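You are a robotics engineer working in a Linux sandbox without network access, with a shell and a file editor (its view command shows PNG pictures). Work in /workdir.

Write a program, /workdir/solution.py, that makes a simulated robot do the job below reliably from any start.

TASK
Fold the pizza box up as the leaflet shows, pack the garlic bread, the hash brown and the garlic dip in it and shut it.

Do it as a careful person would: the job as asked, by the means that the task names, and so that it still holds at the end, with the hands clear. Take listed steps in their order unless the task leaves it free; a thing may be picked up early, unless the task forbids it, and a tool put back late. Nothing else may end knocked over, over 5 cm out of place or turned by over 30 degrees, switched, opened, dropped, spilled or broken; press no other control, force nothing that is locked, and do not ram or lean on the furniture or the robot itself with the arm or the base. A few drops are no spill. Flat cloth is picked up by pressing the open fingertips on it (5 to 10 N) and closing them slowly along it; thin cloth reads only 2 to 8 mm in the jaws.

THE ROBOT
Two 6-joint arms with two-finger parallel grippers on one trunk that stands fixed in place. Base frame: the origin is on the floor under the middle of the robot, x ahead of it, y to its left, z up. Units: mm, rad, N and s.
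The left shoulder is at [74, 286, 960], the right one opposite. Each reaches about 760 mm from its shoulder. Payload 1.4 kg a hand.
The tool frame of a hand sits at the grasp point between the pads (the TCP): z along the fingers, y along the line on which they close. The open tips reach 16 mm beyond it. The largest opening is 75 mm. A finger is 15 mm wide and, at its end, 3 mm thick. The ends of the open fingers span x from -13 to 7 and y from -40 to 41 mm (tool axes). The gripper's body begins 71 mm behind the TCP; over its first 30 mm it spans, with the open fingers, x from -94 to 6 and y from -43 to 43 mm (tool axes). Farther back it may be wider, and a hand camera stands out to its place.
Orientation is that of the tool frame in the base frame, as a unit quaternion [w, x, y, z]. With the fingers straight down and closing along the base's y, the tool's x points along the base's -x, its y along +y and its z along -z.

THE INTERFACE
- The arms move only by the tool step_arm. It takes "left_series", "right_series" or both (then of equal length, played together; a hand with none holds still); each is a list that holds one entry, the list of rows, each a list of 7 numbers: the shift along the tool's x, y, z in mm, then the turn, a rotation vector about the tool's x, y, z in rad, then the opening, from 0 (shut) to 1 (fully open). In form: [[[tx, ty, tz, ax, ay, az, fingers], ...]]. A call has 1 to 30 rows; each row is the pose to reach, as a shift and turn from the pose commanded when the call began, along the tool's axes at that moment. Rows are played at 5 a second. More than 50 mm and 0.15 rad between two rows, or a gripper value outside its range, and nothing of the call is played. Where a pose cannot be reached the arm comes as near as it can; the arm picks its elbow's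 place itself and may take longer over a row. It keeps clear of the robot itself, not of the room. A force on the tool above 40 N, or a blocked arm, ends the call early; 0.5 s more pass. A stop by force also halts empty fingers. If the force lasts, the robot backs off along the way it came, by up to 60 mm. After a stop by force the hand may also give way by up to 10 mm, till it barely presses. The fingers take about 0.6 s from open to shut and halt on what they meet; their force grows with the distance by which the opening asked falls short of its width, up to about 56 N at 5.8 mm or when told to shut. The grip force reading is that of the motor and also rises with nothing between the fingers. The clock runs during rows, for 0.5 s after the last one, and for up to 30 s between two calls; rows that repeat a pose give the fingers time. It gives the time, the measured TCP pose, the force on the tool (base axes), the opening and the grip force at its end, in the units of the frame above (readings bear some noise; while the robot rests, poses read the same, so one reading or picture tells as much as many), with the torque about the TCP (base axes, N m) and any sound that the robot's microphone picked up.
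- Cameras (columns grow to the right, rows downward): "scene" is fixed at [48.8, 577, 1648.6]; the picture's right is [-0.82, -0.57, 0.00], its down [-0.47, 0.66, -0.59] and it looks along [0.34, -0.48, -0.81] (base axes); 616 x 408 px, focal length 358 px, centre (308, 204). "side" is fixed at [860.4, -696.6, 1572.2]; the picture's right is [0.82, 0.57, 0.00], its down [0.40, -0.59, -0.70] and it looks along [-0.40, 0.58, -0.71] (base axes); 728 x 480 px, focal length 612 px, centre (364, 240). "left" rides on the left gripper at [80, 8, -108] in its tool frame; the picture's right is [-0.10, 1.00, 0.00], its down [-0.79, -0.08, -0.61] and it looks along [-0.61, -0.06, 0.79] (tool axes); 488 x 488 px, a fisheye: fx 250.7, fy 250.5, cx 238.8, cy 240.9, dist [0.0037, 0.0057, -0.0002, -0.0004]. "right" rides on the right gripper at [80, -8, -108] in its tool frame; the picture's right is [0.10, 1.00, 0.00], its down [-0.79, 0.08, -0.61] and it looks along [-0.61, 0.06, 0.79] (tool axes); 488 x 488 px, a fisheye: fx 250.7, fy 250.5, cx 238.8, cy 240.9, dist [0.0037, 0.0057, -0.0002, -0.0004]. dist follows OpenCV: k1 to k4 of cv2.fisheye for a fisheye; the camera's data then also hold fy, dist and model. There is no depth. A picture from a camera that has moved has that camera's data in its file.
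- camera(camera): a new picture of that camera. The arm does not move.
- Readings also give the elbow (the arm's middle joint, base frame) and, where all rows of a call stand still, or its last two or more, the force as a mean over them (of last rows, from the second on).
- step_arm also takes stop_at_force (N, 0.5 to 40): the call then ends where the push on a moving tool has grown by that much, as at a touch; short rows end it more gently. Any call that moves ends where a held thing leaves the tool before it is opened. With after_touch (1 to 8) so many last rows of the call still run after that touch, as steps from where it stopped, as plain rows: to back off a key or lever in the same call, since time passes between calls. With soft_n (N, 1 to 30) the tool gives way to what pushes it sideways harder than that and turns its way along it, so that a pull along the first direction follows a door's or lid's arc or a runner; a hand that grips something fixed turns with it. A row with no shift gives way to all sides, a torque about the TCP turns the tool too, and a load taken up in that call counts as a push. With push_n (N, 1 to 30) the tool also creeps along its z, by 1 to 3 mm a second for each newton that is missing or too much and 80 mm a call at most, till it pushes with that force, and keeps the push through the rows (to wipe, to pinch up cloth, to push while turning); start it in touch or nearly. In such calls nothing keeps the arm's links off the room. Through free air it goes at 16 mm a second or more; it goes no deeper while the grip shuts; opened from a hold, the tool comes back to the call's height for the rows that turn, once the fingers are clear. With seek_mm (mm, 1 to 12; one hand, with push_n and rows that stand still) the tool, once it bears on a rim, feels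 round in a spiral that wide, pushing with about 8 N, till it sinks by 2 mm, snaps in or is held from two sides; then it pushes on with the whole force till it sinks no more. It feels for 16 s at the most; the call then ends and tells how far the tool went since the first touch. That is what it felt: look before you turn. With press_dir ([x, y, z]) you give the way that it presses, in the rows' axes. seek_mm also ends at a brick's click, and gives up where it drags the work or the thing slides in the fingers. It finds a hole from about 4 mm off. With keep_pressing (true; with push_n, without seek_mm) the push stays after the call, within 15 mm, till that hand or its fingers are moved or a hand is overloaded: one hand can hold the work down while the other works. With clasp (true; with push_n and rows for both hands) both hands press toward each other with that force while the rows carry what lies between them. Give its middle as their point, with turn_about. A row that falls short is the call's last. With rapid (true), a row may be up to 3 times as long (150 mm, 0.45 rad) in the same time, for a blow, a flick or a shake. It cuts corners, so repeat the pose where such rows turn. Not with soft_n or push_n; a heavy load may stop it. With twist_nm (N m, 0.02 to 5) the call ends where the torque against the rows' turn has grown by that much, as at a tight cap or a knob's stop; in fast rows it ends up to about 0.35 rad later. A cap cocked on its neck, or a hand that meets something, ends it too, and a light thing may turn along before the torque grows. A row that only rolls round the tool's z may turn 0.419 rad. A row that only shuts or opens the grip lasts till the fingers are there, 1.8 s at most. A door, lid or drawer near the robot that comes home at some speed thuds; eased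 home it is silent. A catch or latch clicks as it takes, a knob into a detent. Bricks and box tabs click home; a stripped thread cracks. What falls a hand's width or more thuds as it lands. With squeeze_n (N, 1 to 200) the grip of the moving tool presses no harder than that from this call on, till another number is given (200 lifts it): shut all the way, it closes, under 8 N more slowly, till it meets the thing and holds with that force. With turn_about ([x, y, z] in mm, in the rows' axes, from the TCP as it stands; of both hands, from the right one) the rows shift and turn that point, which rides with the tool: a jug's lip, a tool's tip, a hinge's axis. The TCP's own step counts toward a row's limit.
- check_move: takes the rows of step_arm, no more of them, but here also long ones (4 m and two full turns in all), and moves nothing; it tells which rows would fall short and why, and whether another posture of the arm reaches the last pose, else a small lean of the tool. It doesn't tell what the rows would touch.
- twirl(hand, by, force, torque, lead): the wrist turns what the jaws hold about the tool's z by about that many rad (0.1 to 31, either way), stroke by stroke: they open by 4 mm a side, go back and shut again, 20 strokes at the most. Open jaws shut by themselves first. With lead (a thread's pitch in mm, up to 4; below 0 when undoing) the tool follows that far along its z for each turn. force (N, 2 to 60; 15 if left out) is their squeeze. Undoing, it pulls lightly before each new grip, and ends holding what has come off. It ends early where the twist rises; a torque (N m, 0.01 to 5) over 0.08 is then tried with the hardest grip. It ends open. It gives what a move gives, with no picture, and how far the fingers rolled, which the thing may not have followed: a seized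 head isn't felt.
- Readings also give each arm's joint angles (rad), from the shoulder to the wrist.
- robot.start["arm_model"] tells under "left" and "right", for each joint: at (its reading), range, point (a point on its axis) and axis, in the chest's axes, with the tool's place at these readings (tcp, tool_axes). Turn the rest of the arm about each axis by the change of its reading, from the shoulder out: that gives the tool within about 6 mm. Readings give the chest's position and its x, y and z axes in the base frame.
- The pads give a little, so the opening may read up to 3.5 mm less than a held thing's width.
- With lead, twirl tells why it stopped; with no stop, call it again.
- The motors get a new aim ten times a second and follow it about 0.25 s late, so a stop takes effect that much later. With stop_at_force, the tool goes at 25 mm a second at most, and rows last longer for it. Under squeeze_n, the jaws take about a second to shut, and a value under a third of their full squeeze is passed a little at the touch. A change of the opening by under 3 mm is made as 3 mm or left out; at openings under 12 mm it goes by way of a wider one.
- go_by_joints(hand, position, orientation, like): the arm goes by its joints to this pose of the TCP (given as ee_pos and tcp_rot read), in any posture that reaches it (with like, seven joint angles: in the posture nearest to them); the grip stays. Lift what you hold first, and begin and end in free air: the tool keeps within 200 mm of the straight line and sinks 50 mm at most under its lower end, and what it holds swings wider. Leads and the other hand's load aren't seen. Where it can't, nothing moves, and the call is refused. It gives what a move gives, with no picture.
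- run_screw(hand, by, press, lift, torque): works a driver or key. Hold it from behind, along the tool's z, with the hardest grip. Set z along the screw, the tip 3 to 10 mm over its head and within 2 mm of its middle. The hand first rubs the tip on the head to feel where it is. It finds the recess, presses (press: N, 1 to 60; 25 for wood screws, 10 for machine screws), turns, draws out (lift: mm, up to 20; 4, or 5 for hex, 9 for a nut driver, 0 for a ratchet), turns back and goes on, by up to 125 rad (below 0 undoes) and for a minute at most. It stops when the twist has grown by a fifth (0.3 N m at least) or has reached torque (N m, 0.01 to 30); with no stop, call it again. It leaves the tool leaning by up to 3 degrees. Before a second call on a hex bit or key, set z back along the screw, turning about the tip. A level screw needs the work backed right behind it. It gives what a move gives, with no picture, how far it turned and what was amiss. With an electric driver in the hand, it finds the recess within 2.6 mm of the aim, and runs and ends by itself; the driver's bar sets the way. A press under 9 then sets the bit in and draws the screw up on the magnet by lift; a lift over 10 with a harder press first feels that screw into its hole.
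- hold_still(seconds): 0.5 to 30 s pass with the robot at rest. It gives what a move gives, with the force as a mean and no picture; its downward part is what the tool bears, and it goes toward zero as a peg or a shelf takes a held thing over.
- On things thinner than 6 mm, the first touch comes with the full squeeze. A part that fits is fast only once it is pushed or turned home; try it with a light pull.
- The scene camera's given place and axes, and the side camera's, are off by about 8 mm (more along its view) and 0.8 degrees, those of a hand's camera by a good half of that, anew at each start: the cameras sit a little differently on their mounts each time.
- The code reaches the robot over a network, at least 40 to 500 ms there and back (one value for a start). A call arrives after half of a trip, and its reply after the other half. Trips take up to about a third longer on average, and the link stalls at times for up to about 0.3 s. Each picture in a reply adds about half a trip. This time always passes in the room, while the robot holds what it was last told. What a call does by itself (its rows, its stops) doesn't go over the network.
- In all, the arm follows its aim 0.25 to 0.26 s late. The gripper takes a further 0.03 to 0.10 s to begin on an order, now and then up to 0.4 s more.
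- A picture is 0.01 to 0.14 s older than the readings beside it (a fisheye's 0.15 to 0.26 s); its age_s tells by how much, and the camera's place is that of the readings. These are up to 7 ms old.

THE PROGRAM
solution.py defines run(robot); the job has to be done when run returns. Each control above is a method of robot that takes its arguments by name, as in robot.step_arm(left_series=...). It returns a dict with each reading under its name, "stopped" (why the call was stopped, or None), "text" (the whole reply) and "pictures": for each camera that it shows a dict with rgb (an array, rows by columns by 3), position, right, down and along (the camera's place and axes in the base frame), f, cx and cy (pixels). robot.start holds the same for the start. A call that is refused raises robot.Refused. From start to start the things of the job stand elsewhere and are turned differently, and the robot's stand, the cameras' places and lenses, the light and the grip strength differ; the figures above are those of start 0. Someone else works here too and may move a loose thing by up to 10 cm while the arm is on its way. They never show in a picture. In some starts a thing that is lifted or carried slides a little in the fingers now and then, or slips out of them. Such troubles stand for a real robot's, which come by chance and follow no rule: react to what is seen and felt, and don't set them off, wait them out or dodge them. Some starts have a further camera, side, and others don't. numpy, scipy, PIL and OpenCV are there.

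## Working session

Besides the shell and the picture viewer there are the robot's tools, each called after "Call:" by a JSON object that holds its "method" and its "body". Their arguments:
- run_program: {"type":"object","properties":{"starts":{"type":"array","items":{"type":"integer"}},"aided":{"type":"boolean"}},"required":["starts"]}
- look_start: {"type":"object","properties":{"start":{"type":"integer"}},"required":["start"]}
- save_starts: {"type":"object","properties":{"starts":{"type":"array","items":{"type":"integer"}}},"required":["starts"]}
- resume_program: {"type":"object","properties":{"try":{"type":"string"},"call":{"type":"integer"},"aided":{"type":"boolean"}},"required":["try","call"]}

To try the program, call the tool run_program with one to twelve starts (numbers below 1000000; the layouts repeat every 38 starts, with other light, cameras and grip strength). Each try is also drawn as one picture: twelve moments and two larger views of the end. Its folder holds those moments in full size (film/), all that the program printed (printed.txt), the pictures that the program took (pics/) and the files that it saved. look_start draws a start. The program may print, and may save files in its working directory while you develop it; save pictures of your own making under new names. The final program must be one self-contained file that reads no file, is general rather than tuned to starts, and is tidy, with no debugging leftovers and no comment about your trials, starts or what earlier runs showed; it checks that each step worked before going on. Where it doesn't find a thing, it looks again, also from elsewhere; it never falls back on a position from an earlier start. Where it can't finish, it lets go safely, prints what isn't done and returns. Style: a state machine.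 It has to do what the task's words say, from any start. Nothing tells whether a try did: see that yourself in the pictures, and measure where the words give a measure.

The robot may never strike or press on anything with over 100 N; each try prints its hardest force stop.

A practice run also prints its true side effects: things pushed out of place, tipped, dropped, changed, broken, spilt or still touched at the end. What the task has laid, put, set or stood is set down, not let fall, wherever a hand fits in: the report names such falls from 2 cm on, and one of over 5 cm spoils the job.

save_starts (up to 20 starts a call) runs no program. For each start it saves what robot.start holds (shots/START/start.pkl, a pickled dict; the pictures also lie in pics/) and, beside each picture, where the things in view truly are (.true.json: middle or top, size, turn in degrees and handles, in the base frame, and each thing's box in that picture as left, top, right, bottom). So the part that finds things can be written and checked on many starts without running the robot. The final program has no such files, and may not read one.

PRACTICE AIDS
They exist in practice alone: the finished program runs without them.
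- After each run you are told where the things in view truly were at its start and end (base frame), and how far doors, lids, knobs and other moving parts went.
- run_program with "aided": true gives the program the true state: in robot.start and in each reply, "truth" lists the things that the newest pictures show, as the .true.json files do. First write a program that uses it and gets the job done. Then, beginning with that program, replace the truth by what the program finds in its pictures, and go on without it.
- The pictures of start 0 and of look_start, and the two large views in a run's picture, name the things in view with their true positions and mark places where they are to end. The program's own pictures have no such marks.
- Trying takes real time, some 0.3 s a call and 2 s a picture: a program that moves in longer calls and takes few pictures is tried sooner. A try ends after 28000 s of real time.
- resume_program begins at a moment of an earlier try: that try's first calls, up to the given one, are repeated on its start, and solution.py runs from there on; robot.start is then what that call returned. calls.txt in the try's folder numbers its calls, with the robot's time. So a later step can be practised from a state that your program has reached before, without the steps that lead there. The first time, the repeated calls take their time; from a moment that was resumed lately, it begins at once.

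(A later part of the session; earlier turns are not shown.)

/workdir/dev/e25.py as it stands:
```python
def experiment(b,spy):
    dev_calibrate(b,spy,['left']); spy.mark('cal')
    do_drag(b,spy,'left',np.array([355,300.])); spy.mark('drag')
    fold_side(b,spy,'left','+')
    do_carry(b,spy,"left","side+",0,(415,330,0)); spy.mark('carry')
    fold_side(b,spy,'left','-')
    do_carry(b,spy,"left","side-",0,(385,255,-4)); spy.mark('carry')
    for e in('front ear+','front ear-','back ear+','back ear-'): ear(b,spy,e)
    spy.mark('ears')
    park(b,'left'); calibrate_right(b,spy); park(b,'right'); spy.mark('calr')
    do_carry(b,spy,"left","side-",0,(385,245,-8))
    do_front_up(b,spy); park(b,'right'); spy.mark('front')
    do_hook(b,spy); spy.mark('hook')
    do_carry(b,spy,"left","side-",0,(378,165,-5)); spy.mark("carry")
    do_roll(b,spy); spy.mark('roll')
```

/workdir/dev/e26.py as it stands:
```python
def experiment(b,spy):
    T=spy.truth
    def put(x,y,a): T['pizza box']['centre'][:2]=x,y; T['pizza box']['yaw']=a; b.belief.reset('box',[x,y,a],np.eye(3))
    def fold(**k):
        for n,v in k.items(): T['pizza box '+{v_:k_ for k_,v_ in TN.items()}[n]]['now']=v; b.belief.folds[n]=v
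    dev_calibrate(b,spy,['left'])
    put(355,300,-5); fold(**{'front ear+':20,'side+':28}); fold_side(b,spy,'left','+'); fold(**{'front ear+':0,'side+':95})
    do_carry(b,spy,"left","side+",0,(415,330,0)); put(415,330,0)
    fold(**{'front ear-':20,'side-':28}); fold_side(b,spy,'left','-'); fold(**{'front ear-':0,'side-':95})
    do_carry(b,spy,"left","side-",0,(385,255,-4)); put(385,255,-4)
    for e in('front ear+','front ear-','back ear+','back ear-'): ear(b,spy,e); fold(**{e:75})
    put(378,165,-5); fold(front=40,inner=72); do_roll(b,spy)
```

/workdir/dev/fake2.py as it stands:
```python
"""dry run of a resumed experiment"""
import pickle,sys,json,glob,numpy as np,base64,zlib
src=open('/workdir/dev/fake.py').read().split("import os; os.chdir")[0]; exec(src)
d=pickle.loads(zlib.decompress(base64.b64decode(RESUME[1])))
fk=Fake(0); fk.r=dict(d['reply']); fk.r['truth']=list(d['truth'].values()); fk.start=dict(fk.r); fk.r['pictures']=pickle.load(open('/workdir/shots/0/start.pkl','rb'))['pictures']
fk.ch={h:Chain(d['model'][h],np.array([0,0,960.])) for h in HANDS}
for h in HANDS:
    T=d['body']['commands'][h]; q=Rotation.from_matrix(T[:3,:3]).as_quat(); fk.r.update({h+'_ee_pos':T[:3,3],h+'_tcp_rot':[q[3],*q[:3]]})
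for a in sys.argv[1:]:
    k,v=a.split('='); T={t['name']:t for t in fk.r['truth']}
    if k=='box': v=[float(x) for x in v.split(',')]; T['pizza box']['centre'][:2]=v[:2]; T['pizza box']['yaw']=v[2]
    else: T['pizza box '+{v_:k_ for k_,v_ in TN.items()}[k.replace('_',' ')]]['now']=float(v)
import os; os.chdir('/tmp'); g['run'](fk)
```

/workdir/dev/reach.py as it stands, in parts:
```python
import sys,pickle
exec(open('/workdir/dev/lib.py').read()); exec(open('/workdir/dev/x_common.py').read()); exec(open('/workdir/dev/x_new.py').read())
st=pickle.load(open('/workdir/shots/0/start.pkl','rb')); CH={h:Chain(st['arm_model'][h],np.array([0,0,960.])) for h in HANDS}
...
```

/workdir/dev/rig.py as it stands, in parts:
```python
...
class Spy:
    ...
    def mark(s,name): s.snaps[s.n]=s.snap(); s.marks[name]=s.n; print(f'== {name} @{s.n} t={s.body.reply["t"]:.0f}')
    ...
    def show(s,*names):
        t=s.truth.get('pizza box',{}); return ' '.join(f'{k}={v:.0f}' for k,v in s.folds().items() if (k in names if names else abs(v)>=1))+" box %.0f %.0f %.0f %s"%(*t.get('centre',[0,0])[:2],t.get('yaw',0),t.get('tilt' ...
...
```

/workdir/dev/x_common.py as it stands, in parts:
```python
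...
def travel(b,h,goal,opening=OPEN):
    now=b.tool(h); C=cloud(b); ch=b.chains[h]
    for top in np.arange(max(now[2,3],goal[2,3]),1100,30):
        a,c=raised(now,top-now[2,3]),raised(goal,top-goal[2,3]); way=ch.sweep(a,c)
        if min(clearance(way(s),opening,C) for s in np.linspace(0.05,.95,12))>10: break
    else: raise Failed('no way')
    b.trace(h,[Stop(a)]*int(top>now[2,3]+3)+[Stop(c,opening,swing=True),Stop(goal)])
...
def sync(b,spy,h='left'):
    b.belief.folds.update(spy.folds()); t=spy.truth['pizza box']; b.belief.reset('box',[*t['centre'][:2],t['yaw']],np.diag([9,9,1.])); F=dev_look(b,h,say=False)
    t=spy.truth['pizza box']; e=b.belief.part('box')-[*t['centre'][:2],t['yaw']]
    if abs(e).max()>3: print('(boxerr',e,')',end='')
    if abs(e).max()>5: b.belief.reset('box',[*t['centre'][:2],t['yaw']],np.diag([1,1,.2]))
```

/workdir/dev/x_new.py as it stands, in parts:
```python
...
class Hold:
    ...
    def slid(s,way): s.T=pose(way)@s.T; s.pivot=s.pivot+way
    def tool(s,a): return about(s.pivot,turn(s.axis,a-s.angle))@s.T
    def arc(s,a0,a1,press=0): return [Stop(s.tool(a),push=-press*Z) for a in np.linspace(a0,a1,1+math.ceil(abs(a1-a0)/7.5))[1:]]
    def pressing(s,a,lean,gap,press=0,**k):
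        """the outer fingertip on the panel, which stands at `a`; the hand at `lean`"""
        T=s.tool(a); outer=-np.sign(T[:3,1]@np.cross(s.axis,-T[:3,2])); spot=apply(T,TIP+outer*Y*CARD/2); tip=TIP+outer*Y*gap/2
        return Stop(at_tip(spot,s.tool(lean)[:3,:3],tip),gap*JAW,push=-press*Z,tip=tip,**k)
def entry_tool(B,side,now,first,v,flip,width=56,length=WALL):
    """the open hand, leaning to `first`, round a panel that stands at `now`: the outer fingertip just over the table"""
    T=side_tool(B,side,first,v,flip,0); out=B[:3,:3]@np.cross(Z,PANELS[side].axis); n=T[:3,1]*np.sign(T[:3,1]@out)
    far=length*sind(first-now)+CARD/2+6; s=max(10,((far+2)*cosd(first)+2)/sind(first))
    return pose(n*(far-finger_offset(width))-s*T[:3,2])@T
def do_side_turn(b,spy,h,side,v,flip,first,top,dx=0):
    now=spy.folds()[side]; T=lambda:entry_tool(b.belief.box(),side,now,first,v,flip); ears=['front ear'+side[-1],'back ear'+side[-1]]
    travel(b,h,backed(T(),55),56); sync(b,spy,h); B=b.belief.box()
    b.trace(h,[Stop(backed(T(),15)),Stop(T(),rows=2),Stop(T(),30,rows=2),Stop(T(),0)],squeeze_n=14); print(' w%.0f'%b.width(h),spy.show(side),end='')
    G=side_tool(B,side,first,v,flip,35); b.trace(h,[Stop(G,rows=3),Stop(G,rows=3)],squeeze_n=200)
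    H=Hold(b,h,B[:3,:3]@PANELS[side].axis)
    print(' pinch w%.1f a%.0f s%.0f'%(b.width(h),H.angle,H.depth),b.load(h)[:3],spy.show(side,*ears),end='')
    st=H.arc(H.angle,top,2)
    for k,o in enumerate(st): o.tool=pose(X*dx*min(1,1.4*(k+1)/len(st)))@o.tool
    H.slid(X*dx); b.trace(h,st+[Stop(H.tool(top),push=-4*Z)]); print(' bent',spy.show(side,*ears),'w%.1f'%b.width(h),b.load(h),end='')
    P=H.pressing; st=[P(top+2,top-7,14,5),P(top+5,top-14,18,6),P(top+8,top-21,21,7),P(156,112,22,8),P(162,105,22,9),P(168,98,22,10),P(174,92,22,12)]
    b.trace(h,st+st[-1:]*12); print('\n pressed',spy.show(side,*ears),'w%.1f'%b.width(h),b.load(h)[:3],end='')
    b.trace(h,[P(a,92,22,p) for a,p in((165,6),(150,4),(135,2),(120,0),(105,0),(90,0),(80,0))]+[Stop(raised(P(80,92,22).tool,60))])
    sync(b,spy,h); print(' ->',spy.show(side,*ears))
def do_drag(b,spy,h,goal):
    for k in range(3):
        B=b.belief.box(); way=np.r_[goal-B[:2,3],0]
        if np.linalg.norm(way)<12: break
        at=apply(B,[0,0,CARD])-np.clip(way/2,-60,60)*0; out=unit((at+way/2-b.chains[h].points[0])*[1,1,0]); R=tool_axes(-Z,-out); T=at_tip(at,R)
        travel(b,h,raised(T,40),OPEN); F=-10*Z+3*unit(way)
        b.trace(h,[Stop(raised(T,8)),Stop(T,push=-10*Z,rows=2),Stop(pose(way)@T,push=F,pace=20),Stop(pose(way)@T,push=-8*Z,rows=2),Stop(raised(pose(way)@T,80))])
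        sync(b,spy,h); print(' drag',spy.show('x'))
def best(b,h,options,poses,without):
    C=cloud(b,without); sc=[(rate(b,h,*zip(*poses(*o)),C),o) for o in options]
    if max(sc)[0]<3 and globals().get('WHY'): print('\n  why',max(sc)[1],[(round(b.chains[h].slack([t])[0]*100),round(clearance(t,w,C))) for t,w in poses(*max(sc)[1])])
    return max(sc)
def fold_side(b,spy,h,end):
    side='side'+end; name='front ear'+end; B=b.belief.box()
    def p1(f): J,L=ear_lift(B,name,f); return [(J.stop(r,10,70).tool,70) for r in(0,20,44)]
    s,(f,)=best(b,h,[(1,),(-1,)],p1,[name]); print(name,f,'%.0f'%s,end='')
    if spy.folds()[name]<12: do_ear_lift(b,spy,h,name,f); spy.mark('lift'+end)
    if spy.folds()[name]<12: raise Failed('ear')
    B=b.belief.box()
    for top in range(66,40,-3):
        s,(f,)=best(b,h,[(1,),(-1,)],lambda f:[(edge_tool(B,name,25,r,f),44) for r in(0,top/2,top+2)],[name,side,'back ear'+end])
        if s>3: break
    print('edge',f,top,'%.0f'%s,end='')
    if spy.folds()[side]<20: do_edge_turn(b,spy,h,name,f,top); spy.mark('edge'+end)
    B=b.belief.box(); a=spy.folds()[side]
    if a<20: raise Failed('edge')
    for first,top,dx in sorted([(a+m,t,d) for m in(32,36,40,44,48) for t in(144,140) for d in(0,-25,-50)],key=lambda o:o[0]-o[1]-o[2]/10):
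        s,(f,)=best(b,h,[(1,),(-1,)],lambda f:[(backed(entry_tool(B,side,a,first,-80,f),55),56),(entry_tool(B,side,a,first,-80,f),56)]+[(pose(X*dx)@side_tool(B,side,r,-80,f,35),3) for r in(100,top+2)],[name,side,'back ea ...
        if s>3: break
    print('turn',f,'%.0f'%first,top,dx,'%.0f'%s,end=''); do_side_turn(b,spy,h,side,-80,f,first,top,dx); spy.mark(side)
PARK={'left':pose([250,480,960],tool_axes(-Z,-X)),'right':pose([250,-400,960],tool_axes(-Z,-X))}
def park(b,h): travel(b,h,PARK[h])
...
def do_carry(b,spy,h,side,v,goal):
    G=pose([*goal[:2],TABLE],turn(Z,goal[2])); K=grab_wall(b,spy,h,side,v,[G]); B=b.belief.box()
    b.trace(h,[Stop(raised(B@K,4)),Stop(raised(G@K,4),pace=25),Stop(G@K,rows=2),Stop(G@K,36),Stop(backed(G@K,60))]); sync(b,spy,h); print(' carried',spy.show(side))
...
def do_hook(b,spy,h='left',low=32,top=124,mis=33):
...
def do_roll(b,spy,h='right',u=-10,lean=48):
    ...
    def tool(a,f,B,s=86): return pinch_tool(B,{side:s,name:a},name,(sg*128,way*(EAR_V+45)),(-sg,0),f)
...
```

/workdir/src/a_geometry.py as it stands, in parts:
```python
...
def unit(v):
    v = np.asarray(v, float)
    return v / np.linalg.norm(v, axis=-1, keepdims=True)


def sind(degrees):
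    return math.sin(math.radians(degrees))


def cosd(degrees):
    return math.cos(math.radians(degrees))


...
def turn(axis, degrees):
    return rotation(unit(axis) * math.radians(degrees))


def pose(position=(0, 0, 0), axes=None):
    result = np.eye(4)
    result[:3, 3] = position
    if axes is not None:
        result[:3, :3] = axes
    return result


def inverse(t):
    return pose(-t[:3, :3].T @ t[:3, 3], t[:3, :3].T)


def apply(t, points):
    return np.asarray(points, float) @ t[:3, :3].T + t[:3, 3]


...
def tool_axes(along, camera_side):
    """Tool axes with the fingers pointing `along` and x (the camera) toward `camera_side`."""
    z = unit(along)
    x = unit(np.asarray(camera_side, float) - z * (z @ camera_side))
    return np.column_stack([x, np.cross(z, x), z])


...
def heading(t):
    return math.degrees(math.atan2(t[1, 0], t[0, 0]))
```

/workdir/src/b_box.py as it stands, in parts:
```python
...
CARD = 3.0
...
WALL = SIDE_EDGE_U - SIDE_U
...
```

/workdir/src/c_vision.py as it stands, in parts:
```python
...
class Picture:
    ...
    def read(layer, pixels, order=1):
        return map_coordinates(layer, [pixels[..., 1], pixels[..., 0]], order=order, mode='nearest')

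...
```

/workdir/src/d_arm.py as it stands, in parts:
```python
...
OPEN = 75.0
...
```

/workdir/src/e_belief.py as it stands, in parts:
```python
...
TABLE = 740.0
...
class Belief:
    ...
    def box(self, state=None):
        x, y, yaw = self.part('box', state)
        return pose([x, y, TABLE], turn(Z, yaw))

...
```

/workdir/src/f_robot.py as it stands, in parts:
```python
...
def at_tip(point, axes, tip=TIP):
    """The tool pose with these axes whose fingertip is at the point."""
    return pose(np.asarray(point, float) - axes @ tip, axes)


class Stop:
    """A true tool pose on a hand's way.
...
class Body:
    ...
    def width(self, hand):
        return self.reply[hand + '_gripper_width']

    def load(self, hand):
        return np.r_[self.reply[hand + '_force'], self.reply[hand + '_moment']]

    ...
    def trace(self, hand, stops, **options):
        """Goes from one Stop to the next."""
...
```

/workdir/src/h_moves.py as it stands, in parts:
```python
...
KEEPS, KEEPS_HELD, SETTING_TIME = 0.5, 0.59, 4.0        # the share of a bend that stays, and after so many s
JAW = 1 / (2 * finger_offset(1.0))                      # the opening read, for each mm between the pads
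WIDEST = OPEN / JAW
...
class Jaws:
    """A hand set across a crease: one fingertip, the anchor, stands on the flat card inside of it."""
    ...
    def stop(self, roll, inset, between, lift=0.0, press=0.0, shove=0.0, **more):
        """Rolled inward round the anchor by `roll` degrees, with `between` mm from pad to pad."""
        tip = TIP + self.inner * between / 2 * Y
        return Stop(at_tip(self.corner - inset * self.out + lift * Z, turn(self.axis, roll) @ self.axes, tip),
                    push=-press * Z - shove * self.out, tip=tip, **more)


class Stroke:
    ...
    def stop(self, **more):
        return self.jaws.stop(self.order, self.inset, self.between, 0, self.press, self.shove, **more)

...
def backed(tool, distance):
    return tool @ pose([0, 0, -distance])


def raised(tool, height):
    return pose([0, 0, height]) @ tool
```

Call:
{"method": "run_program", "body": {"starts": [35,17], "aided": true}}

```text
start 35: the program ran to its end; ended at 86 s after 36 calls; force stops 0; side effects: none; picture: runs/039_start35/film.png
truly, at the start (base frame, mm): pizza box middle [405.0, 235.0, 741.0], turned -11.0 degrees; garlic bread middle [444.0, -226.0, 760.0], turned -170.0 degrees; pizza box inside top [406.0, 237.0, 743.0], turned -11.0 degrees; hash brown middle [444.0, -136.0, 759.0], turned -180.0 degrees; garlic dip middle [415.0, -56.0, 764.0], turned -162.0 degrees; pizza box left front ear middle [257.0, 129.0, 741.0], turned to -0.0 degrees (shut 90.0, open 0.0); pizza box front wall middle [380.0, 107.0, 741.0], turned to -0.0 degrees (shut 90.0, open 0.0); pizza box wall top middle [375.0, 80.0, 741.0], turned to 0.0 degrees (shut 90.0, open 0.0); pizza box inner wall middle [370.0, 53.0, 741.0], turned to 0.0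 degrees (shut 90.0, open 0.0); pizza box left side middle [282.0, 259.0, 741.0], turned to 0.0 degrees (shut 90.0, open 0.0); pizza box right front ear middle [503.0, 81.0, 741.0], turned to -0.0 degrees (shut 90.0, open 0.0); order board middle [435.0, -142.0, 745.0], turned -174.0 degrees; pizza box right side middle [529.0, 211.0, 741.0], turned to 0.0 degrees (shut 90.0, open 0.0); pizza box left back ear middle [307.0, 387.0, 741.0], turned to 0.0 degrees (shut 90.0, open 0.0); pizza box back wall middle [431.0, 363.0, 741.0], turned to -0.0 degrees (shut 90.0, open 0.0); pizza box right back ear middle [554.0, 339.0, 741.0], turned to 0.0 degrees (shut 90.0, open 0.0)
truly, at the end (base frame, mm): pizza box middle [416.0, 333.0, 742.0], turned -1.0 degrees; garlic bread middle [444.0, -226.0, 760.0], turned -170.0 degrees; pizza box inside top [417.0, 334.0, 743.0], turned -1.0 degrees; hash brown middle [444.0, -136.0, 759.0], turned -180.0 degrees; garlic dip middle [415.0, -56.0, 764.0], turned -162.0 degrees; pizza box right side middle [525.0, 332.0, 765.0], turned to 73.5 degrees (shut 90.0, open 0.0); pizza box right front ear middle [524.0, 199.0, 764.0], turned to -1.9 degrees (shut 90.0, open 0.0); pizza box right back ear middle [527.0, 462.0, 764.0], turned to -1.2 degrees (shut 90.0, open 0.0); pizza box front wall middle [415.0, 202.0, 742.0], turned to -0.0 degrees (shut 90.0, open 0.0); pizza box back wall middle [418.0, 464.0, 742.0], turned to -0.1 degrees (shut 90.0, open 0.0); pizza box wall top middle [415.0, 175.0, 742.0], turned to 0.5 degrees (shut 90.0, open 0.0); pizza box inner wall middle [414.0, 148.0, 742.0], turned to 1.1 degrees (shut 90.0, open 0.0); pizza box left side middle [291.0, 334.0, 742.0], turned to 1.1 degrees (shut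 90.0, open 0.0); pizza box right lid wing middle [535.0, 591.0, 742.0], turned to 0.1 degrees (shut 90.0, open 0.0); order board middle [435.0, -142.0, 745.0], turned -174.0 degrees; pizza box leaflet middle [772.0, 138.0, 873.0], turned -80.0 degrees
truly, parts that move: pizza box left front ear turns from 90 (shut) to 0 (open) degrees: -0 at the start, -0 to 0.1 on the way, 0.1 at the end; pizza box front wall turns from 90 (shut) to 0 (open) degrees: -0 at the start, -0.2 to 0.1 on the way, -0 at the end; pizza box wall top turns from 90 (shut) to 0 (open) degrees: 0 at the start, 0 to 0.5 on the way, 0.5 at the end; pizza box inner wall turns from 90 (shut) to 0 (open) degrees: 0 at the start, 0 to 1.1 on the way, 1.1 at the end; pizza box left side turns from 90 (shut) to 0 (open) degrees: 0 at the start, 0 to 1.3 on the way, 1.1 at the end; pizza box right front ear turns from 90 (shut) to 0 (open) degrees: -0 at the start, -12 to 46 on the way, -1.9 at the end; pizza box right side turns from 90 (shut) to 0 (open) degrees: 0 at the start, -0.1 to 141.3 on the way, 73.5 at the end; pizza box left back ear turns from 90 (shut) to 0 (open) degrees: 0 at the start, 0 to 1 on the way, 0.9 at the end
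box [403.9 235.3 -11. ]  box 405 235 -11 
== cal @9 t=14
 drag  box 365 297 -11 
== drag @12 t=20
front ear+ 1 40 took w65.0 g8 [ 0.1  0.  22.6] bent front ear+=46 box 365 299 -11  w55.7 g6 [-1.6 -2.4 13.1] -> front ear+=20 box 365 303 -10 
== lift+ @18 t=36
edge -1 60 5 edge w41.4 side+=-0 front ear+=19 box 366 302 -10  bent side+=60 front ear+=18 box 365 303 -10  w41.4 [ 0.9 -0.7  6.3  0.1  0.2 -0. ] -> side+=32 front ear+=18 box 365 304 -10 
== edge+ @24 t=52
turn -1 76 144 0 8 w18 side+=40 box 359 306 -11  pinch w3.1 a74 s36 [0.  0.6 0.3] side+=68 front ear+=18 back ear+=0 box 362 305 -11 3 bent side+=141 front ear+=-12 back ear+=-8 box 348 307 -11  w2.5 [ 0.7  0.6  4.8 -0.2  0.5 -0.1]
 pressed side+=95 front ear+=-2 back ear+=-1 box 341 309 -13  w21.6 [ 1.9 -1.  11.9] -> side+=67 front ear+=-2 back ear+=-1 box 335 314 -13 
== side+ @32 t=77
grab side+ -1 17 w2.2FAILED the left arm stopped: left hand out of reach, approached as far as the arm can: row 10 (row 10: joint 4 at its end (1 is at the shoulder); short by 7.0 mm and 0.0 rad)

start 17: the program ran to its end; ended at 80 s after 36 calls; force stops 0; side effects: none; picture: runs/039_start17/film.png
truly, at the start (base frame, mm): pizza box middle [364.0, 249.0, 741.0], turned -5.0 degrees; garlic bread middle [362.0, -241.0, 760.0], turned -176.0 degrees; pizza box inside top [364.0, 250.0, 743.0], turned -5.0 degrees; hash brown middle [372.0, -151.0, 759.0], turned 174.0 degrees; garlic dip middle [353.0, -68.0, 764.0], turned -168.0 degrees; order board middle [362.0, -156.0, 745.0], turned 180.0 degrees; pizza box inner wall middle [347.0, 65.0, 741.0], turned to 0.0 degrees (shut 90.0, open 0.0); pizza box left front ear middle [227.0, 128.0, 741.0], turned to 0.0 degrees (shut 90.0,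 open 0.0); pizza box wall top middle [349.0, 91.0, 741.0], turned to -0.0 degrees (shut 90.0, open 0.0); pizza box front wall middle [352.0, 119.0, 741.0], turned to -0.0 degrees (shut 90.0, open 0.0); pizza box left side middle [238.0, 260.0, 741.0], turned to 0.0 degrees (shut 90.0, open 0.0); pizza box right front ear middle [477.0, 105.0, 741.0], turned to -0.0 degrees (shut 90.0, open 0.0); pizza box right side middle [489.0, 237.0, 741.0], turned to 0.0 degrees (shut 90.0, open 0.0); pizza box left back ear middle [250.0, 390.0, 741.0], turned to 0.0 degrees (shut 90.0, open 0.0); pizza box back wall middle [375.0, 379.0, 741.0], turned to -0.0 degrees (shut 90.0, open 0.0); pizza box right back ear middle [500.0, 367.0, 741.0], turned to 0.0 degrees (shut 90.0, open 0.0)
truly, at the end (base frame, mm): pizza box middle [415.0, 332.0, 741.0], turned 0.0 degrees; garlic bread middle [362.0, -241.0, 760.0], turned -176.0 degrees; pizza box inside top [415.0, 334.0, 743.0], turned 0.0 degrees; hash brown middle [372.0, -151.0, 759.0], turned 174.0 degrees; garlic dip middle [353.0, -68.0, 764.0], turned -168.0 degrees; pizza box right side middle [524.0, 332.0, 764.0], turned to 70.1 degrees (shut 90.0, open 0.0); pizza box right front ear middle [522.0, 199.0, 765.0], turned to 5.0 degrees (shut 90.0, open 0.0); pizza box right back ear middle [525.0, 462.0, 764.0], turned to -1.0 degrees (shut 90.0, open 0.0); pizza box leaflet middle [707.0, 274.0, 873.0], turned -81.0 degrees; pizza box front wall middle [414.0, 201.0, 742.0], turned to 0.0 degrees (shut 90.0, open 0.0); pizza box back wall middle [415.0, 463.0, 742.0], turned to 0.0 degrees (shut 90.0, open 0.0); pizza box wall top middle [414.0, 174.0, 742.0], turned to 0.5 degrees (shut 90.0, open 0.0); order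 board middle [362.0, -156.0, 745.0], turned 180.0 degrees; pizza box inner wall middle [414.0, 147.0, 742.0], turned to 1.1 degrees (shut 90.0, open 0.0); pizza box left side middle [289.0, 332.0, 742.0], turned to 0.8 degrees (shut 90.0, open 0.0); pizza box right lid wing middle [531.0, 591.0, 742.0], turned to 0.0 degrees (shut 90.0, open 0.0)
truly, parts that move: pizza box inner wall turns from 90 (shut) to 0 (open) degrees: 0 at the start, 0 to 1.2 on the way, 1.1 at the end; pizza box left front ear turns from 90 (shut) to 0 (open) degrees: 0 at the start, 0 to 0.2 on the way, 0.2 at the end; pizza box wall top turns from 90 (shut) to 0 (open) degrees: -0 at the start, -0 to 0.5 on the way, 0.5 at the end; pizza box front wall turns from 90 (shut) to 0 (open) degrees: -0 at the start, -0 to 0.2 on the way, 0 at the end; pizza box left side turns from 90 (shut) to 0 (open) degrees: 0 at the start, 0 to 0.8 on the way, 0.8 at the end; pizza box right front ear turns from 90 (shut) to 0 (open) degrees: -0 at the start, -4.1 to 44.4 on the way, 5 at the end; pizza box right side turns from 90 (shut) to 0 (open) degrees: 0 at the start, -0.1 to 137.6 on the way, 70.1 at the end; pizza box left back ear turns from 90 (shut) to 0 (open) degrees: 0 at the start, 0 to 1 on the way, 0.9 at the end
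box [364.1 249.4  -5.1]  box 364 249 -5 
== cal @9 t=13
 drag  box 353 296 -6 
== drag @12 t=18
front ear+ 1 40 took w65.0 g8 [-0.6 -1.2 16.9] bent front ear+=44 box 353 298 -6  w55.9 g4 [-2.6 -4.5 12.4] -> front ear+=17 box 353 299 -5 
== lift+ @18 t=33
edge -1 60 3 edge w41.2 side+=-0 front ear+=17 box 353 299 -6  bent side+=58 front ear+=14 box 350 301 -6  w41.2 [ 0.5 -0.3  5.6  0.1  0.1 -0. ] -> side+=29 front ear+=14 box 351 299 -6 
== edge+ @24 t=49
turn -1 77 144 0 4 w20 side+=37 box 344 301 -7  pinch w3.2 a75 s36 [1.4 0.2 0.2] side+=69 front ear+=14 back ear+=0 box 345 301 -7 3 bent side+=138 front ear+=-4 back ear+=-3 box 329 302 -7  w3.6 [-4.1 -0.7  8.5 -0.1  0.3  0. ]
 pressed side+=88 front ear+=5 back ear+=-1 box 309 307 -10  w21.3 [ 1.2 -0.3  7.2] -> side+=62 front ear+=5 back ear+=-1 box 313 306 -10 
== side+ @32 t=71
grab side+ -1 16 w2.2FAILED the left arm stopped: left hand out of reach, approached as far as the arm can: row 11 (row 11: joint 4 at its end (1 is at the shoulder); short by 21.0 mm and 0.0 rad)
```

```bash
cd /workdir
python3 - <<'E'
s=open('dev/x_new.py').read()
a=s.index("    H.slid(X*dx); b.trace(h,st+[Stop(H.tool(top),push=-4*Z)]);"); z=s.index('def do_drag')
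s=s[:a]+'''    H.slid(X*dx); b.trace(h,st+st[-1:]*17); print(' bent',spy.show(side,*ears),'w%.1f'%b.width(h),b.load(h),end='')
    rest=KEEPS_HELD*top
    b.trace(h,H.arc(top,rest)+[Stop(H.tool(rest),40),Stop(backed(H.tool(rest),60))])
    sync(b,spy,h); print(' ->',spy.show(side,*ears))
'''+s[z:]
a=s.index("    def pressing("); z=s.index("def entry_tool")
s=s[:a]+s[z:]
open('dev/x_new.py','w').write(s)
E
cat > dev/e27.py <<'E'
def experiment(b,spy):
    do_hook(b,spy); spy.mark('hook')
    do_carry(b,spy,"left","side-",0,(378,165,-5)); spy.mark("carry")
    do_roll(b,spy); spy.mark('roll')
E
dev/mk dev/e27.py 038_start35 118; python3 dev/fake2.py | cut -c1-80 | head -8
```

```text
hook 1 8 w0.0 front=42 top=1 inner=1 box 389 252 -7 
 bent side-=71 side+=74 front ear-=76 front ear+=70 back ear-=75 back ear+=74 fr
 -> side-=71 side+=74 front ear-=76 front ear+=70 back ear-=75 back ear+=74 fron
== hook @122 t=313
grab side- -1 10 w0.0 carried side-=71 box 389 252 -7 
== carry @125 t=321
pin 9[-0.3 -0.2 -0.1]
roll 1 -10
```

Call:
{"method": "resume_program", "body": {"try": "038_start35", "call": 118, "aided": true}}

```text
start 35: the program ran to its end; ended at 343 s after 20 calls; force stops 1, the hardest at 46 N; side effects: order box inner is still touched; order box back is still touched; picture: runs/040_start35/film.png
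truly, at the start (base frame, mm): pizza box middle [405.0, 235.0, 741.0], turned -11.0 degrees; garlic bread middle [444.0, -226.0, 760.0], turned -170.0 degrees; pizza box inside top [406.0, 237.0, 743.0], turned -11.0 degrees; hash brown middle [444.0, -136.0, 759.0], turned -180.0 degrees; garlic dip middle [415.0, -56.0, 764.0], turned -162.0 degrees; pizza box left front ear middle [257.0, 129.0, 741.0], turned to -0.0 degrees (shut 90.0, open 0.0); pizza box front wall middle [380.0, 107.0, 741.0], turned to -0.0 degrees (shut 90.0, open 0.0); pizza box wall top middle [375.0, 80.0, 741.0], turned to 0.0 degrees (shut 90.0, open 0.0); pizza box inner wall middle [370.0, 53.0, 741.0], turned to 0.0 degrees (shut 90.0, open 0.0); pizza box left side middle [282.0, 259.0, 741.0], turned to 0.0 degrees (shut 90.0, open 0.0); pizza box right front ear middle [503.0, 81.0, 741.0], turned to -0.0 degrees (shut 90.0, open 0.0); order board middle [435.0, -142.0, 745.0], turned -174.0 degrees; pizza box right side middle [529.0, 211.0, 741.0], turned to 0.0 degrees (shut 90.0, open 0.0); pizza box left back ear middle [307.0, 387.0, 741.0], turned to 0.0 degrees (shut 90.0, open 0.0); pizza box back wall middle [431.0, 363.0, 741.0], turned to -0.0 degrees (shut 90.0, open 0.0); pizza box right back ear middle [554.0, 339.0, 741.0], turned to 0.0 degrees (shut 90.0, open 0.0)
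truly, at the end (base frame, mm): pizza box middle [375.0, 162.0, 741.0], turned -6.0 degrees; garlic bread middle [444.0, -226.0, 760.0], turned -170.0 degrees; pizza box inside top [375.0, 164.0, 743.0], turned -6.0 degrees; hash brown middle [444.0, -136.0, 759.0], turned -180.0 degrees; garlic dip middle [418.0, -44.0, 764.0], turned -166.0 degrees; pizza box inner wall middle [368.0, 85.0, 798.0], turned to 72.0 degrees (shut 90.0, open 0.0); pizza box back wall middle [388.0, 292.0, 741.0], turned to 0.0 degrees (shut 90.0, open 0.0); pizza box wall top middle [365.0, 61.0, 793.0], turned to 8.1 degrees (shut 90.0, open 0.0); pizza box front wall middle [365.0, 58.0, 766.0], turned to 95.2 degrees (shut 90.0, open 0.0); pizza box right back ear middle [468.0, 264.0, 771.0], turned to 74.1 degrees (shut 90.0, open 0.0); pizza box left front ear middle [285.0, 78.0, 772.0], turned to 112.2 degrees (shut 90.0, open 0.0); pizza box left back ear middle [304.0, 280.0, 771.0], turned to 74.4 degrees (shut 90.0, open 0.0); pizza box right front ear middle [447.0, 63.0, 772.0], turned to 112.2 degrees (shut 90.0, open 0.0); pizza box lid middle [400.0, 417.0, 741.0], turned to -0.0 degrees (shut 90.0, open 0.0); pizza box left side middle [268.0, 173.0, 765.0], turned to 75.5 degrees (shut 90.0, open 0.0); pizza box right side middle [482.0, 152.0, 765.0], turned to 75.5 degrees (shut 90.0, open 0.0)
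truly, parts that move: pizza box left front ear turns from 90 (shut) to 0 (open) degrees: -0 at the start, -0 to 113 on the way, 112.2 at the end; pizza box front wall turns from 90 (shut) to 0 (open) degrees: -0 at the start, -0 to 96.4 on the way, 95.2 at the end; pizza box wall top turns from 90 (shut) to 0 (open) degrees: 0 at the start, 0 to 17.1 on the way, 8.1 at the end; pizza box inner wall turns from 90 (shut) to 0 (open) degrees: 0 at the start, 0 to 121.8 on the way, 72 at the end; pizza box left side turns from 90 (shut) to 0 (open) degrees: 0 at the start, 0 to 78.3 on the way, 75.5 at the end; pizza box right front ear turns from 90 (shut) to 0 (open) degrees: -0 at the start, -0 to 113.8 on the way, 112.2 at the end; pizza box right side turns from 90 (shut) to 0 (open) degrees: 0 at the start, 0 to 81.2 on the way, 75.5 at the end; pizza box left back ear turns from 90 (shut) to 0 (open) degrees: 0 at the start, 0 to 74.8 on the way, 74.4 at the end
hook 1 8 w2.2 front=35 top=17 inner=24 box 387 258 -7 
 bent side-=71 side+=76 front ear-=82 front ear+=82 back ear-=74 back ear+=74 front=18 top=14 inner=122 wing+=1 box 388 254 -6  [-1.3  0.6  3.3  0.1  0.   0.1]
 -> side-=71 side+=76 front ear-=76 front ear+=69 back ear-=74 back ear+=74 front=31 top=6 inner=68 wing+=1 box 388 252 -7 
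== hook @124 t=315
grab side- -1 10 w2.2 carried side-=75 box 378 163 -5 
== carry @129 t=326
pin 9[ 1.6 -1.1 30.7]
roll -1 -5
 up side-=72 side+=73 front ear-=105 front ear+=105 front=94 top=4 inner=60 box 379 162 -5 3 w44.8 [-1.1 -4.2  2.4]
 over side-=74 side+=74 front ear-=113 front ear+=114 front=96 top=13 inner=62 box 379 162 -5  w37.2 [  2.4 -14.1  31.5]
FAILED the right arm stopped: stopped in row 3 (right hand): the force on the tool passed its limit at 46 N (the readings are from after the stop); the commanded pose is now the measured one
```

```bash
cd /workdir
python3 - <<'E'
s=open('dev/x_new.py').read()
a=s.index('def do_drag'); z=s.index('def best(')
s=s[:a]+'''def flatten_stops(B,name,along,flip,length,angles,press,inset=None):
    J=Jaws(B,name,along,flip); inset=length+9; out=[]
    for a in angles:
        face=lambda s:np.array([s*cosd(a)+1.5*sind(a)+inset,s*sind(a)-1.5*cosd(a)-1.5])
        o=face(length-12); roll=math.degrees(math.atan2(o[1],o[0]))*np.interp(a,[75,105],[0.1,1]); n=np.array([cosd(roll),sind(roll)])
        gap=min(WIDEST,max(o@n,face(length)@n)); out.append(J.stop(roll,inset,gap,0,press,opening=gap*JAW))
    return out
def lagged(stops):
    ws=[s.opening for s in stops]; last=Stop(stops[-1].tool,ws[-1],stops[-1].push,stops[-1].tip)
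    for s,w in zip(stops[1:],ws): s.opening=w
    return stops+[last]
def do_flatten(b,spy,h,name,length=WALL,top=168,alongs=(0,),without=()):
    B=b.belief.box(); A=[75,85,92,99,106,114,122,130,138,146,154,161,top]
    s,(f,al)=best(b,h,[(f,al) for f in(1,-1) for al in alongs],lambda f,al:[(o.tool,o.opening) for o in flatten_stops(B,name,al,f,length,[75,110,135,top],0)],[name,*without]); print('flatten',name,f,al,'%.0f'%s,end='')
    T=lambda:flatten_stops(b.belief.box(),name,al,f,length,[75],0)[0].tool
    travel(b,h,raised(T(),62),OPEN); sync(b,spy,h); B=b.belief.box(); st=lagged(flatten_stops(B,name,al,f,length,A,20))
    b.trace(h,[Stop(raised(T(),8),pace=30),Stop(T(),push=-8*Z)]+st[:1]+st+st[-1:]*9,squeeze_n=200); print(' flat',spy.show(name,*without),'w%.1f g%.0f'%(b.width(h),b.reply[h+'_gripper_force']),b.load(h)[:3],end='')
    st=lagged(flatten_stops(B,name,al,f,length,A[::-2],14))
    b.trace(h,st+[Stop(raised(T(),62))]); sync(b,spy,h); print(' ->',spy.show(name,*without))
def do_drag(b,spy,h,goal,spot=(0,0)):
    G=pose([*goal[:2],TABLE],turn(Z,goal[2]))
    for k in range(3):
        B=b.belief.box(); M=G@inverse(B); way=G[:3,3]-B[:3,3]
        if np.linalg.norm(way)<12 and abs(heading(M))<4: break
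        at=apply(B,[*spot,CARD]); out=unit((at+way/2-b.chains[h].points[0])*[1,1,0]); T=at_tip(at,turn(Z,-heading(M)/2)@tool_axes(-Z,-out))
        travel(b,h,raised(T,50),OPEN); F=-10*Z+3.5*unit(way)*min(1,np.linalg.norm(way)/10)
        b.trace(h,[Stop(raised(T,8)),Stop(T,push=-10*Z,rows=2),Stop(M@T,push=F,pace=20,rows=3),Stop(M@T,push=F,rows=2),Stop(M@T,push=-8*Z),Stop(raised(M@T,80))])
        sync(b,spy,h); print(' drag',spy.show('x'))
'''+s[z:]
s=s.replace("do_side_turn(b,spy,h,side,-80,f,first,top,dx); spy.mark(side)","do_side_turn(b,spy,h,side,-80,f,first,top,dx); spy.mark(side)\n    do_flatten(b,spy,h,side,alongs=(0,-50,50),without=[name,'back ear'+end]); spy.mark('flat'+end)")
s=s.replace("for t in(144,140) for d","for t in(140,136,132) for d")
open('dev/x_new.py','w').write(s)
E
sed -i 's/np.array(\[355,300.\])/(355,300,0)/; s/do_carry(b,spy,"left","side+",0,(415,330,0))/do_drag(b,spy,"left",(415,330,0))/' dev/e25.py dev/e26.py
dev/mk dev/e26.py; python3 dev/fake.py 35 | grep -E "turn|flatten|LIM" | cut -c1-100; dev/mk dev/e25.py
```

```text
front ear+ 1 -4edge -1 60 4turn -1 76 140 0 12 w0 side+=28 box 355 300 -5  pinch w0.0 a76 s35 [0.7 0
flatten side+ 1 -50 29 flat side+=28 front ear+=20 back ear+=0 box 355 300 -5  w22.7 g0 [0.7 0.2 0.3
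front ear- 1 -0edge -1 48 4turn 1 68 136 -50 6 w0 side-=28 box 415 330 0  pinch w0.0 a68 s35 [0.7 0.
flatten side- 1 0 15 flat side-=28 front ear-=20 back ear-=0 box 415 330 0  w22.7 g0 [0.7 0.2 0.3] -
```

Call:
{"method": "run_program", "body": {"starts": [35,17], "aided": true}}

```text
start 35: the program ran to its end; ended at 78 s after 34 calls; force stops 1, the hardest at 44 N; side effects: order box is still touched; order box right side is still touched; picture: runs/041_start35/film.png
truly, at the start (base frame, mm): pizza box middle [405.0, 235.0, 741.0], turned -11.0 degrees; garlic bread middle [444.0, -226.0, 760.0], turned -170.0 degrees; pizza box inside top [406.0, 237.0, 743.0], turned -11.0 degrees; hash brown middle [444.0, -136.0, 759.0], turned -180.0 degrees; garlic dip middle [415.0, -56.0, 764.0], turned -162.0 degrees; pizza box left front ear middle [257.0, 129.0, 741.0], turned to -0.0 degrees (shut 90.0, open 0.0); pizza box front wall middle [380.0, 107.0, 741.0], turned to -0.0 degrees (shut 90.0, open 0.0); pizza box wall top middle [375.0, 80.0, 741.0], turned to 0.0 degrees (shut 90.0, open 0.0); pizza box inner wall middle [370.0, 53.0, 741.0], turned to 0.0 degrees (shut 90.0, open 0.0); pizza box left side middle [282.0, 259.0, 741.0], turned to 0.0 degrees (shut 90.0, open 0.0); pizza box right front ear middle [503.0, 81.0, 741.0], turned to -0.0 degrees (shut 90.0, open 0.0); order board middle [435.0, -142.0, 745.0], turned -174.0 degrees; pizza box right side middle [529.0, 211.0, 741.0], turned to 0.0 degrees (shut 90.0, open 0.0); pizza box left back ear middle [307.0, 387.0, 741.0], turned to 0.0 degrees (shut 90.0, open 0.0); pizza box back wall middle [431.0, 363.0, 741.0], turned to -0.0 degrees (shut 90.0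, open 0.0); pizza box right back ear middle [554.0, 339.0, 741.0], turned to 0.0 degrees (shut 90.0, open 0.0)
truly, at the end (base frame, mm): pizza box middle [358.0, 301.0, 742.0], turned -4.0 degrees; garlic bread middle [444.0, -226.0, 760.0], turned -170.0 degrees; pizza box inside top [358.0, 303.0, 743.0], turned -4.0 degrees; hash brown middle [444.0, -136.0, 759.0], turned -180.0 degrees; garlic dip middle [415.0, -56.0, 764.0], turned -162.0 degrees; pizza box right side middle [456.0, 295.0, 765.0], turned to 98.1 degrees (shut 90.0, open 0.0); pizza box right back ear middle [465.0, 425.0, 765.0], turned to -0.8 degrees (shut 90.0, open 0.0); pizza box back wall middle [366.0, 432.0, 742.0], turned to 0.0 degrees (shut 90.0, open 0.0); pizza box right front ear middle [446.0, 163.0, 765.0], turned to 3.7 degrees (shut 90.0, open 0.0); pizza box front wall middle [350.0, 171.0, 742.0], turned to 0.1 degrees (shut 90.0, open 0.0); pizza box left side middle [233.0, 309.0, 742.0], turned to 0.9 degrees (shut 90.0, open 0.0); pizza box left back ear middle [241.0, 439.0, 742.0], turned to 1.0 degrees (shut 90.0, open 0.0); pizza box right lid wing middle [490.0, 553.0, 742.0], turned to 0.0 degrees (shut 90.0, open 0.0); pizza box lid middle [374.0, 557.0, 741.0], turned to -0.0 degrees (shut 90.0, open 0.0); pizza box wall top middle [348.0, 144.0, 742.0], turned to 0.6 degrees (shut 90.0, open 0.0); pizza box inner wall middle [346.0, 117.0, 742.0], turned to 0.9 degrees (shut 90.0, open 0.0)
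truly, parts that move: pizza box left front ear turns from 90 (shut) to 0 (open) degrees: -0 at the start, -0 to 0.3 on the way, 0.3 at the end; pizza box front wall turns from 90 (shut) to 0 (open) degrees: -0 at the start, -0 to 0.2 on the way, 0.1 at the end; pizza box wall top turns from 90 (shut) to 0 (open) degrees: 0 at the start, 0 to 0.6 on the way, 0.6 at the end; pizza box inner wall turns from 90 (shut) to 0 (open) degrees: 0 at the start, 0 to 0.9 on the way, 0.9 at the end; pizza box left side turns from 90 (shut) to 0 (open) degrees: 0 at the start, 0 to 0.9 on the way, 0.9 at the end; pizza box right front ear turns from 90 (shut) to 0 (open) degrees: -0 at the start, -6.3 to 46.2 on the way, 3.7 at the end; pizza box right side turns from 90 (shut) to 0 (open) degrees: 0 at the start, -0.2 to 138.6 on the way, 98.1 at the end; pizza box left back ear turns from 90 (shut) to 0 (open) degrees: 0 at the start, 0 to 1 on the way, 1 at the end
box [403.9 235.3 -11.1]  box 405 235 -11 
== cal @9 t=14
 drag  box 362 299 -3 
== drag @12 t=20
front ear+ 1 40 took w65.5 g7 [ 0.3 -0.2 21.7] bent front ear+=46 box 362 302 -3  w55.7 g12 [-3.1 -3.5 13.8] -> front ear+=19 box 361 305 -3 
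== lift+ @18 t=36
edge -1 60 8 edge w41.4 side+=0 front ear+=18 box 363 304 -2  bent side+=60 front ear+=16 box 364 304 -2  w41.4 [ 0.8 -0.9  6.9  0.1  0.2 -0. ] -> side+=32 front ear+=15 box 364 305 -3 
== edge+ @24 t=52
turn 1 76 140 0 8 w19 side+=36 box 355 307 -4  pinch w3.9 a74 s38 [1.5 0.7 0.5] side+=67 front ear+=15 back ear+=0 box 357 305 -4 2 bent side+=139 front ear+=-6 back ear+=-6 box 349 304 -4  w2.2 [ 2.  -0.5  2.6 -0.   0.2  0. ] -> side+=79 front ear+=4 back ear+=-1 box 357 303 -4 
== side+ @31 t=72
flatten side+ 1 -50 29FAILED the left arm stopped: stopped in row 10 (left hand): the force on the tool passed its limit at 44 N (the readings are from after the stop); the commanded pose is now the measured one

start 17: the program ran to its end; ended at 274 s after 113 calls; force stops 0; side effects: none; picture: runs/041_start17/film.png
truly, at the start (base frame, mm): pizza box middle [364.0, 249.0, 741.0], turned -5.0 degrees; garlic bread middle [362.0, -241.0, 760.0], turned -176.0 degrees; pizza box inside top [364.0, 250.0, 743.0], turned -5.0 degrees; hash brown middle [372.0, -151.0, 759.0], turned 174.0 degrees; garlic dip middle [353.0, -68.0, 764.0], turned -168.0 degrees; order board middle [362.0, -156.0, 745.0], turned 180.0 degrees; pizza box inner wall middle [347.0, 65.0, 741.0], turned to 0.0 degrees (shut 90.0, open 0.0); pizza box left front ear middle [227.0, 128.0, 741.0], turned to 0.0 degrees (shut 90.0, open 0.0); pizza box wall top middle [349.0, 91.0, 741.0], turned to -0.0 degrees (shut 90.0, open 0.0); pizza box front wall middle [352.0, 119.0, 741.0], turned to -0.0 degrees (shut 90.0, open 0.0); pizza box left side middle [238.0, 260.0, 741.0], turned to 0.0 degrees (shut 90.0, open 0.0); pizza box right front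 ear middle [477.0, 105.0, 741.0], turned to -0.0 degrees (shut 90.0, open 0.0); pizza box right side middle [489.0, 237.0, 741.0], turned to 0.0 degrees (shut 90.0, open 0.0); pizza box left back ear middle [250.0, 390.0, 741.0], turned to 0.0 degrees (shut 90.0, open 0.0); pizza box back wall middle [375.0, 379.0, 741.0], turned to -0.0 degrees (shut 90.0, open 0.0); pizza box right back ear middle [500.0, 367.0, 741.0], turned to 0.0 degrees (shut 90.0, open 0.0)
truly, at the end (base frame, mm): pizza box middle [383.0, 246.0, 741.0], turned -8.0 degrees; garlic bread middle [362.0, -241.0, 760.0], turned -176.0 degrees; pizza box inside top [383.0, 247.0, 743.0], turned -8.0 degrees; hash brown middle [372.0, -151.0, 759.0], turned 174.0 degrees; garlic dip middle [353.0, -68.0, 764.0], turned -168.0 degrees; pizza box left side middle [278.0, 260.0, 765.0], turned to 80.4 degrees (shut 90.0, open 0.0); pizza box left back ear middle [318.0, 366.0, 769.0], turned to 74.2 degrees (shut 90.0, open 0.0); pizza box left front ear middle [291.0, 145.0, 770.0], turned to 73.1 degrees (shut 90.0, open 0.0); pizza box back wall middle [400.0, 375.0, 742.0], turned to 0.0 degrees (shut 90.0, open 0.0); pizza box front wall middle [365.0, 116.0, 742.0], turned to 0.6 degrees (shut 90.0, open 0.0); pizza box wall top middle [362.0, 89.0, 742.0], turned to 0.0 degrees (shut 90.0, open 0.0); pizza box right back ear middle [476.0, 345.0, 769.0], turned to 74.1 degrees (shut 90.0, open 0.0); pizza box left lid wing middle [303.0, 518.0, 742.0], turned to 0.5 degrees (shut 90.0, open 0.0); pizza box right side middle [487.0, 232.0, 765.0], turned to 82.0 degrees (shut 90.0, open 0.0); pizza box right front ear middle [444.0, 125.0, 769.0], turned to 74.0 degrees (shut 90.0, open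 0.0); pizza box inner wall middle [358.0, 62.0, 743.0], turned to 0.9 degrees (shut 90.0, open 0.0)
truly, parts that move: pizza box inner wall turns from 90 (shut) to 0 (open) degrees: 0 at the start, 0 to 1.2 on the way, 0.9 at the end; pizza box left front ear turns from 90 (shut) to 0 (open) degrees: 0 at the start, -9.4 to 129.3 on the way, 73.1 at the end; pizza box wall top turns from 90 (shut) to 0 (open) degrees: -0 at the start, -0 to 1.1 on the way, 0 at the end; pizza box front wall turns from 90 (shut) to 0 (open) degrees: -0 at the start, -0.2 to 0.9 on the way, 0.6 at the end; pizza box left side turns from 90 (shut) to 0 (open) degrees: 0 at the start, 0 to 138.4 on the way, 80.4 at the end; pizza box right front ear turns from 90 (shut) to 0 (open) degrees: -0 at the start, -10.5 to 130.8 on the way, 74 at the end; pizza box right side turns from 90 (shut) to 0 (open) degrees: 0 at the start, -0.1 to 140.4 on the way, 82 at the end; pizza box left back ear turns from 90 (shut) to 0 (open) degrees: 0 at the start, -8.8 to 131.1 on the way, 74.2 at the end
ront ear+=-2 back ear+=-2 box 323 304 -3 1 w2.5 [-0.4 -0.7  0.2  0.   0.2 -0. ] -> side+=77 front ear+=6 back ear+=-1 box 339 300 -2 
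== side+ @31 t=70
flatten side+ 1 -50 20 flat side+=140 front ear+=-10 back ear+=-10 box 339 300 -2  w23.0 g4 [ 3.5 -1.5 14. ] -> side+=82 front ear+=-0 back ear+=0 box 324 301 -2 
== flat+ @36 t=86
 drag  box 409 330 0 
== carry @39 t=92
front ear- 1 19 took w65.1 g5 [-0.1 -0.5 24.5] bent front ear-=45 box 410 335 -1  w54.6 g9 [-1.4 -5.9 12.8] -> front ear-=18 box 410 335 -1 
== lift- @45 t=108
edge -1 48 6 edge w41.4 side-=-0 front ear-=18 box 410 335 -1  bent side-=48 front ear-=18 box 411 336 -1  w41.4 [-1.9 -1.3  6.6  0.1 -0.2 -0. ] -> side-=24 front ear-=18 box 411 337 -1 
== edge- @51 t=123
turn 1 72 140 -50 4 w13 side-=24 box 425 339 1  pinch w2.2 a70 s40 [0.7 1.7 0.8] side-=67 front ear-=18 back ear-=1 box 423 337 -1  bent side-=138 front ear-=-4 back ear-=-5 box 371 341 1  w2.0 [-0.5 -0.6  3.3  0.2 -0.2  0.1] -> side-=78 front ear-=6 back ear-=-1 box 368 344 0 
== side- @58 t=145
flatten side- 1 0 30 flat side-=138 front ear-=-9 back ear-=-9 box 368 344 0  w23.4 g5 [-2.2  0.9 16.1] -> side-=81 front ear-=-0 back ear-=-1 box 383 345 1 
== flat- @63 t=157
grab side- -1 13 w2.4 look left 123 0.40 1.0 [-2.4 -0.9 -0. ] {}
 carried side-=80 box 383 252 -4 
== carry @68 t=169
front ear+ (1, 132) 13 w 2.1 [3.  4.3 8.  0.7 0.  0. ] bent side+=88 front ear+=131 box 382 251 -5  [-1.7  0.1  8.3  0.8 -0.3  0. ] -> side+=82 front ear+=74 box 382 251 -5 
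front ear- (1, 132) 21 w 2.0 [-1.6  3.4  9.3  0.5 -0.1  0.1] bent side-=89 front ear-=129 box 378 249 -3  [ 1.2 -0.8  3.9  0.7  0.1  0. ] -> side-=81 front ear-=73 box 378 250 -3 
back ear+ (-1, 132) 23 w 2.1 [ 2.2 -4.2  8.6 -0.6  0.1  0. ] bent side+=88 back ear+=131 box 379 251 -2  [-0.8  1.9  8.  -0.8 -0.2  0.1] -> side+=82 back ear+=74 box 379 251 -2 
back ear- (-1, 132) 34 w 2.0 [-1.6 -3.4  9.2 -0.5 -0.  -0.1] bent side-=90 back ear-=131 box 378 254 -3  [ 0.1  2.2  4.5 -0.8  0.2 -0.1] -> side-=81 back ear-=74 box 378 252 -3 
== ears @96 t=239
 look right 194 0.55 2.6 [-3.2  8.3  2.4] {}
 look right 226 0.56 2.0 [ 0.2 -1.8 -1.7] {}
 look right 179 0.59 2.0 [-1.  -0.3 -0.8] {}
 look right 179 0.52 2.7 [ 0.9 -0.7  0. ] {}
== calr @107 t=260
grab side- 1 17 w2.4 carried side-=80 box 383 246 -8 
grab side- -1 18FAILED the left arm stopped: left hand out of reach, approached as far as the arm can: row 12 (row 12: the arm would meet the robot's body; short by 0.0 mm and 0.122 rad)
```

```bash
cd /workdir; python3 dev/calls.py 041_start17 30 36 left side+; python3 dev/calls.py 041_start17 58 63 left side-; python3 dev/calls.py 041_start35 31 34 left side+; python3 dev/calls.py 041_start17 108 113 left side-
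```

```text
30 137,-79,94 / 95,-79,100 z -7,1 w40 g0 F -1,-1,0 box 339,300,-2 77 
32 43,48,65 / 120,48,69 z 3,0 w75 g0 F 2,0,0 box 339,300,-2 77 
34 63,54,8 / 85,54,17 z 23,0 w23 g4 F 4,-1,14 box 339,300,-2 140 
35 60,53,65 / 132,53,69 z 3,0 w71 g0 F 1,-0,-1 box 324,301,-2 82 
59 -42,2,68 / -119,2,71 z -3,0 w75 g0 F -0,0,0 box 368,344,0 78 
61 -69,-6,6 / -91,-6,15 z -24,-1 w23 g5 F -2,1,16 box 368,344,0 138 
62 -61,-1,67 / -135,1,71 z -3,-0 w71 g0 F -1,-0,-1 box 383,345,1 81 
32 41,53,67 / 118,54,71 z 3,0 w75 g0 F 1,1,0 box 357,303,-4 79 
34 46,54,7 / 103,54,40 z 30,-0 w64 g0 F 0,2,7 box 358,301,-4 98 STOP
108 -93,-1,82 / -130,-1,76 z 9,-0 w36 g0 F 1,-1,0 box 378,252,-3 81 
110 -104,3,23 / -106,3,22 z 9,0 w2 g29 F -1,0,0 box 377,252,-3 81 
111 -94,3,85 / -131,3,79 z 9,0 w36 g0 F 1,1,-0 box 383,246,-8 80 
113 -147,40,75 / -150,3,74 z 9,-0 w36 g0 F -0,-0,0 box 383,246,-8 80 
```

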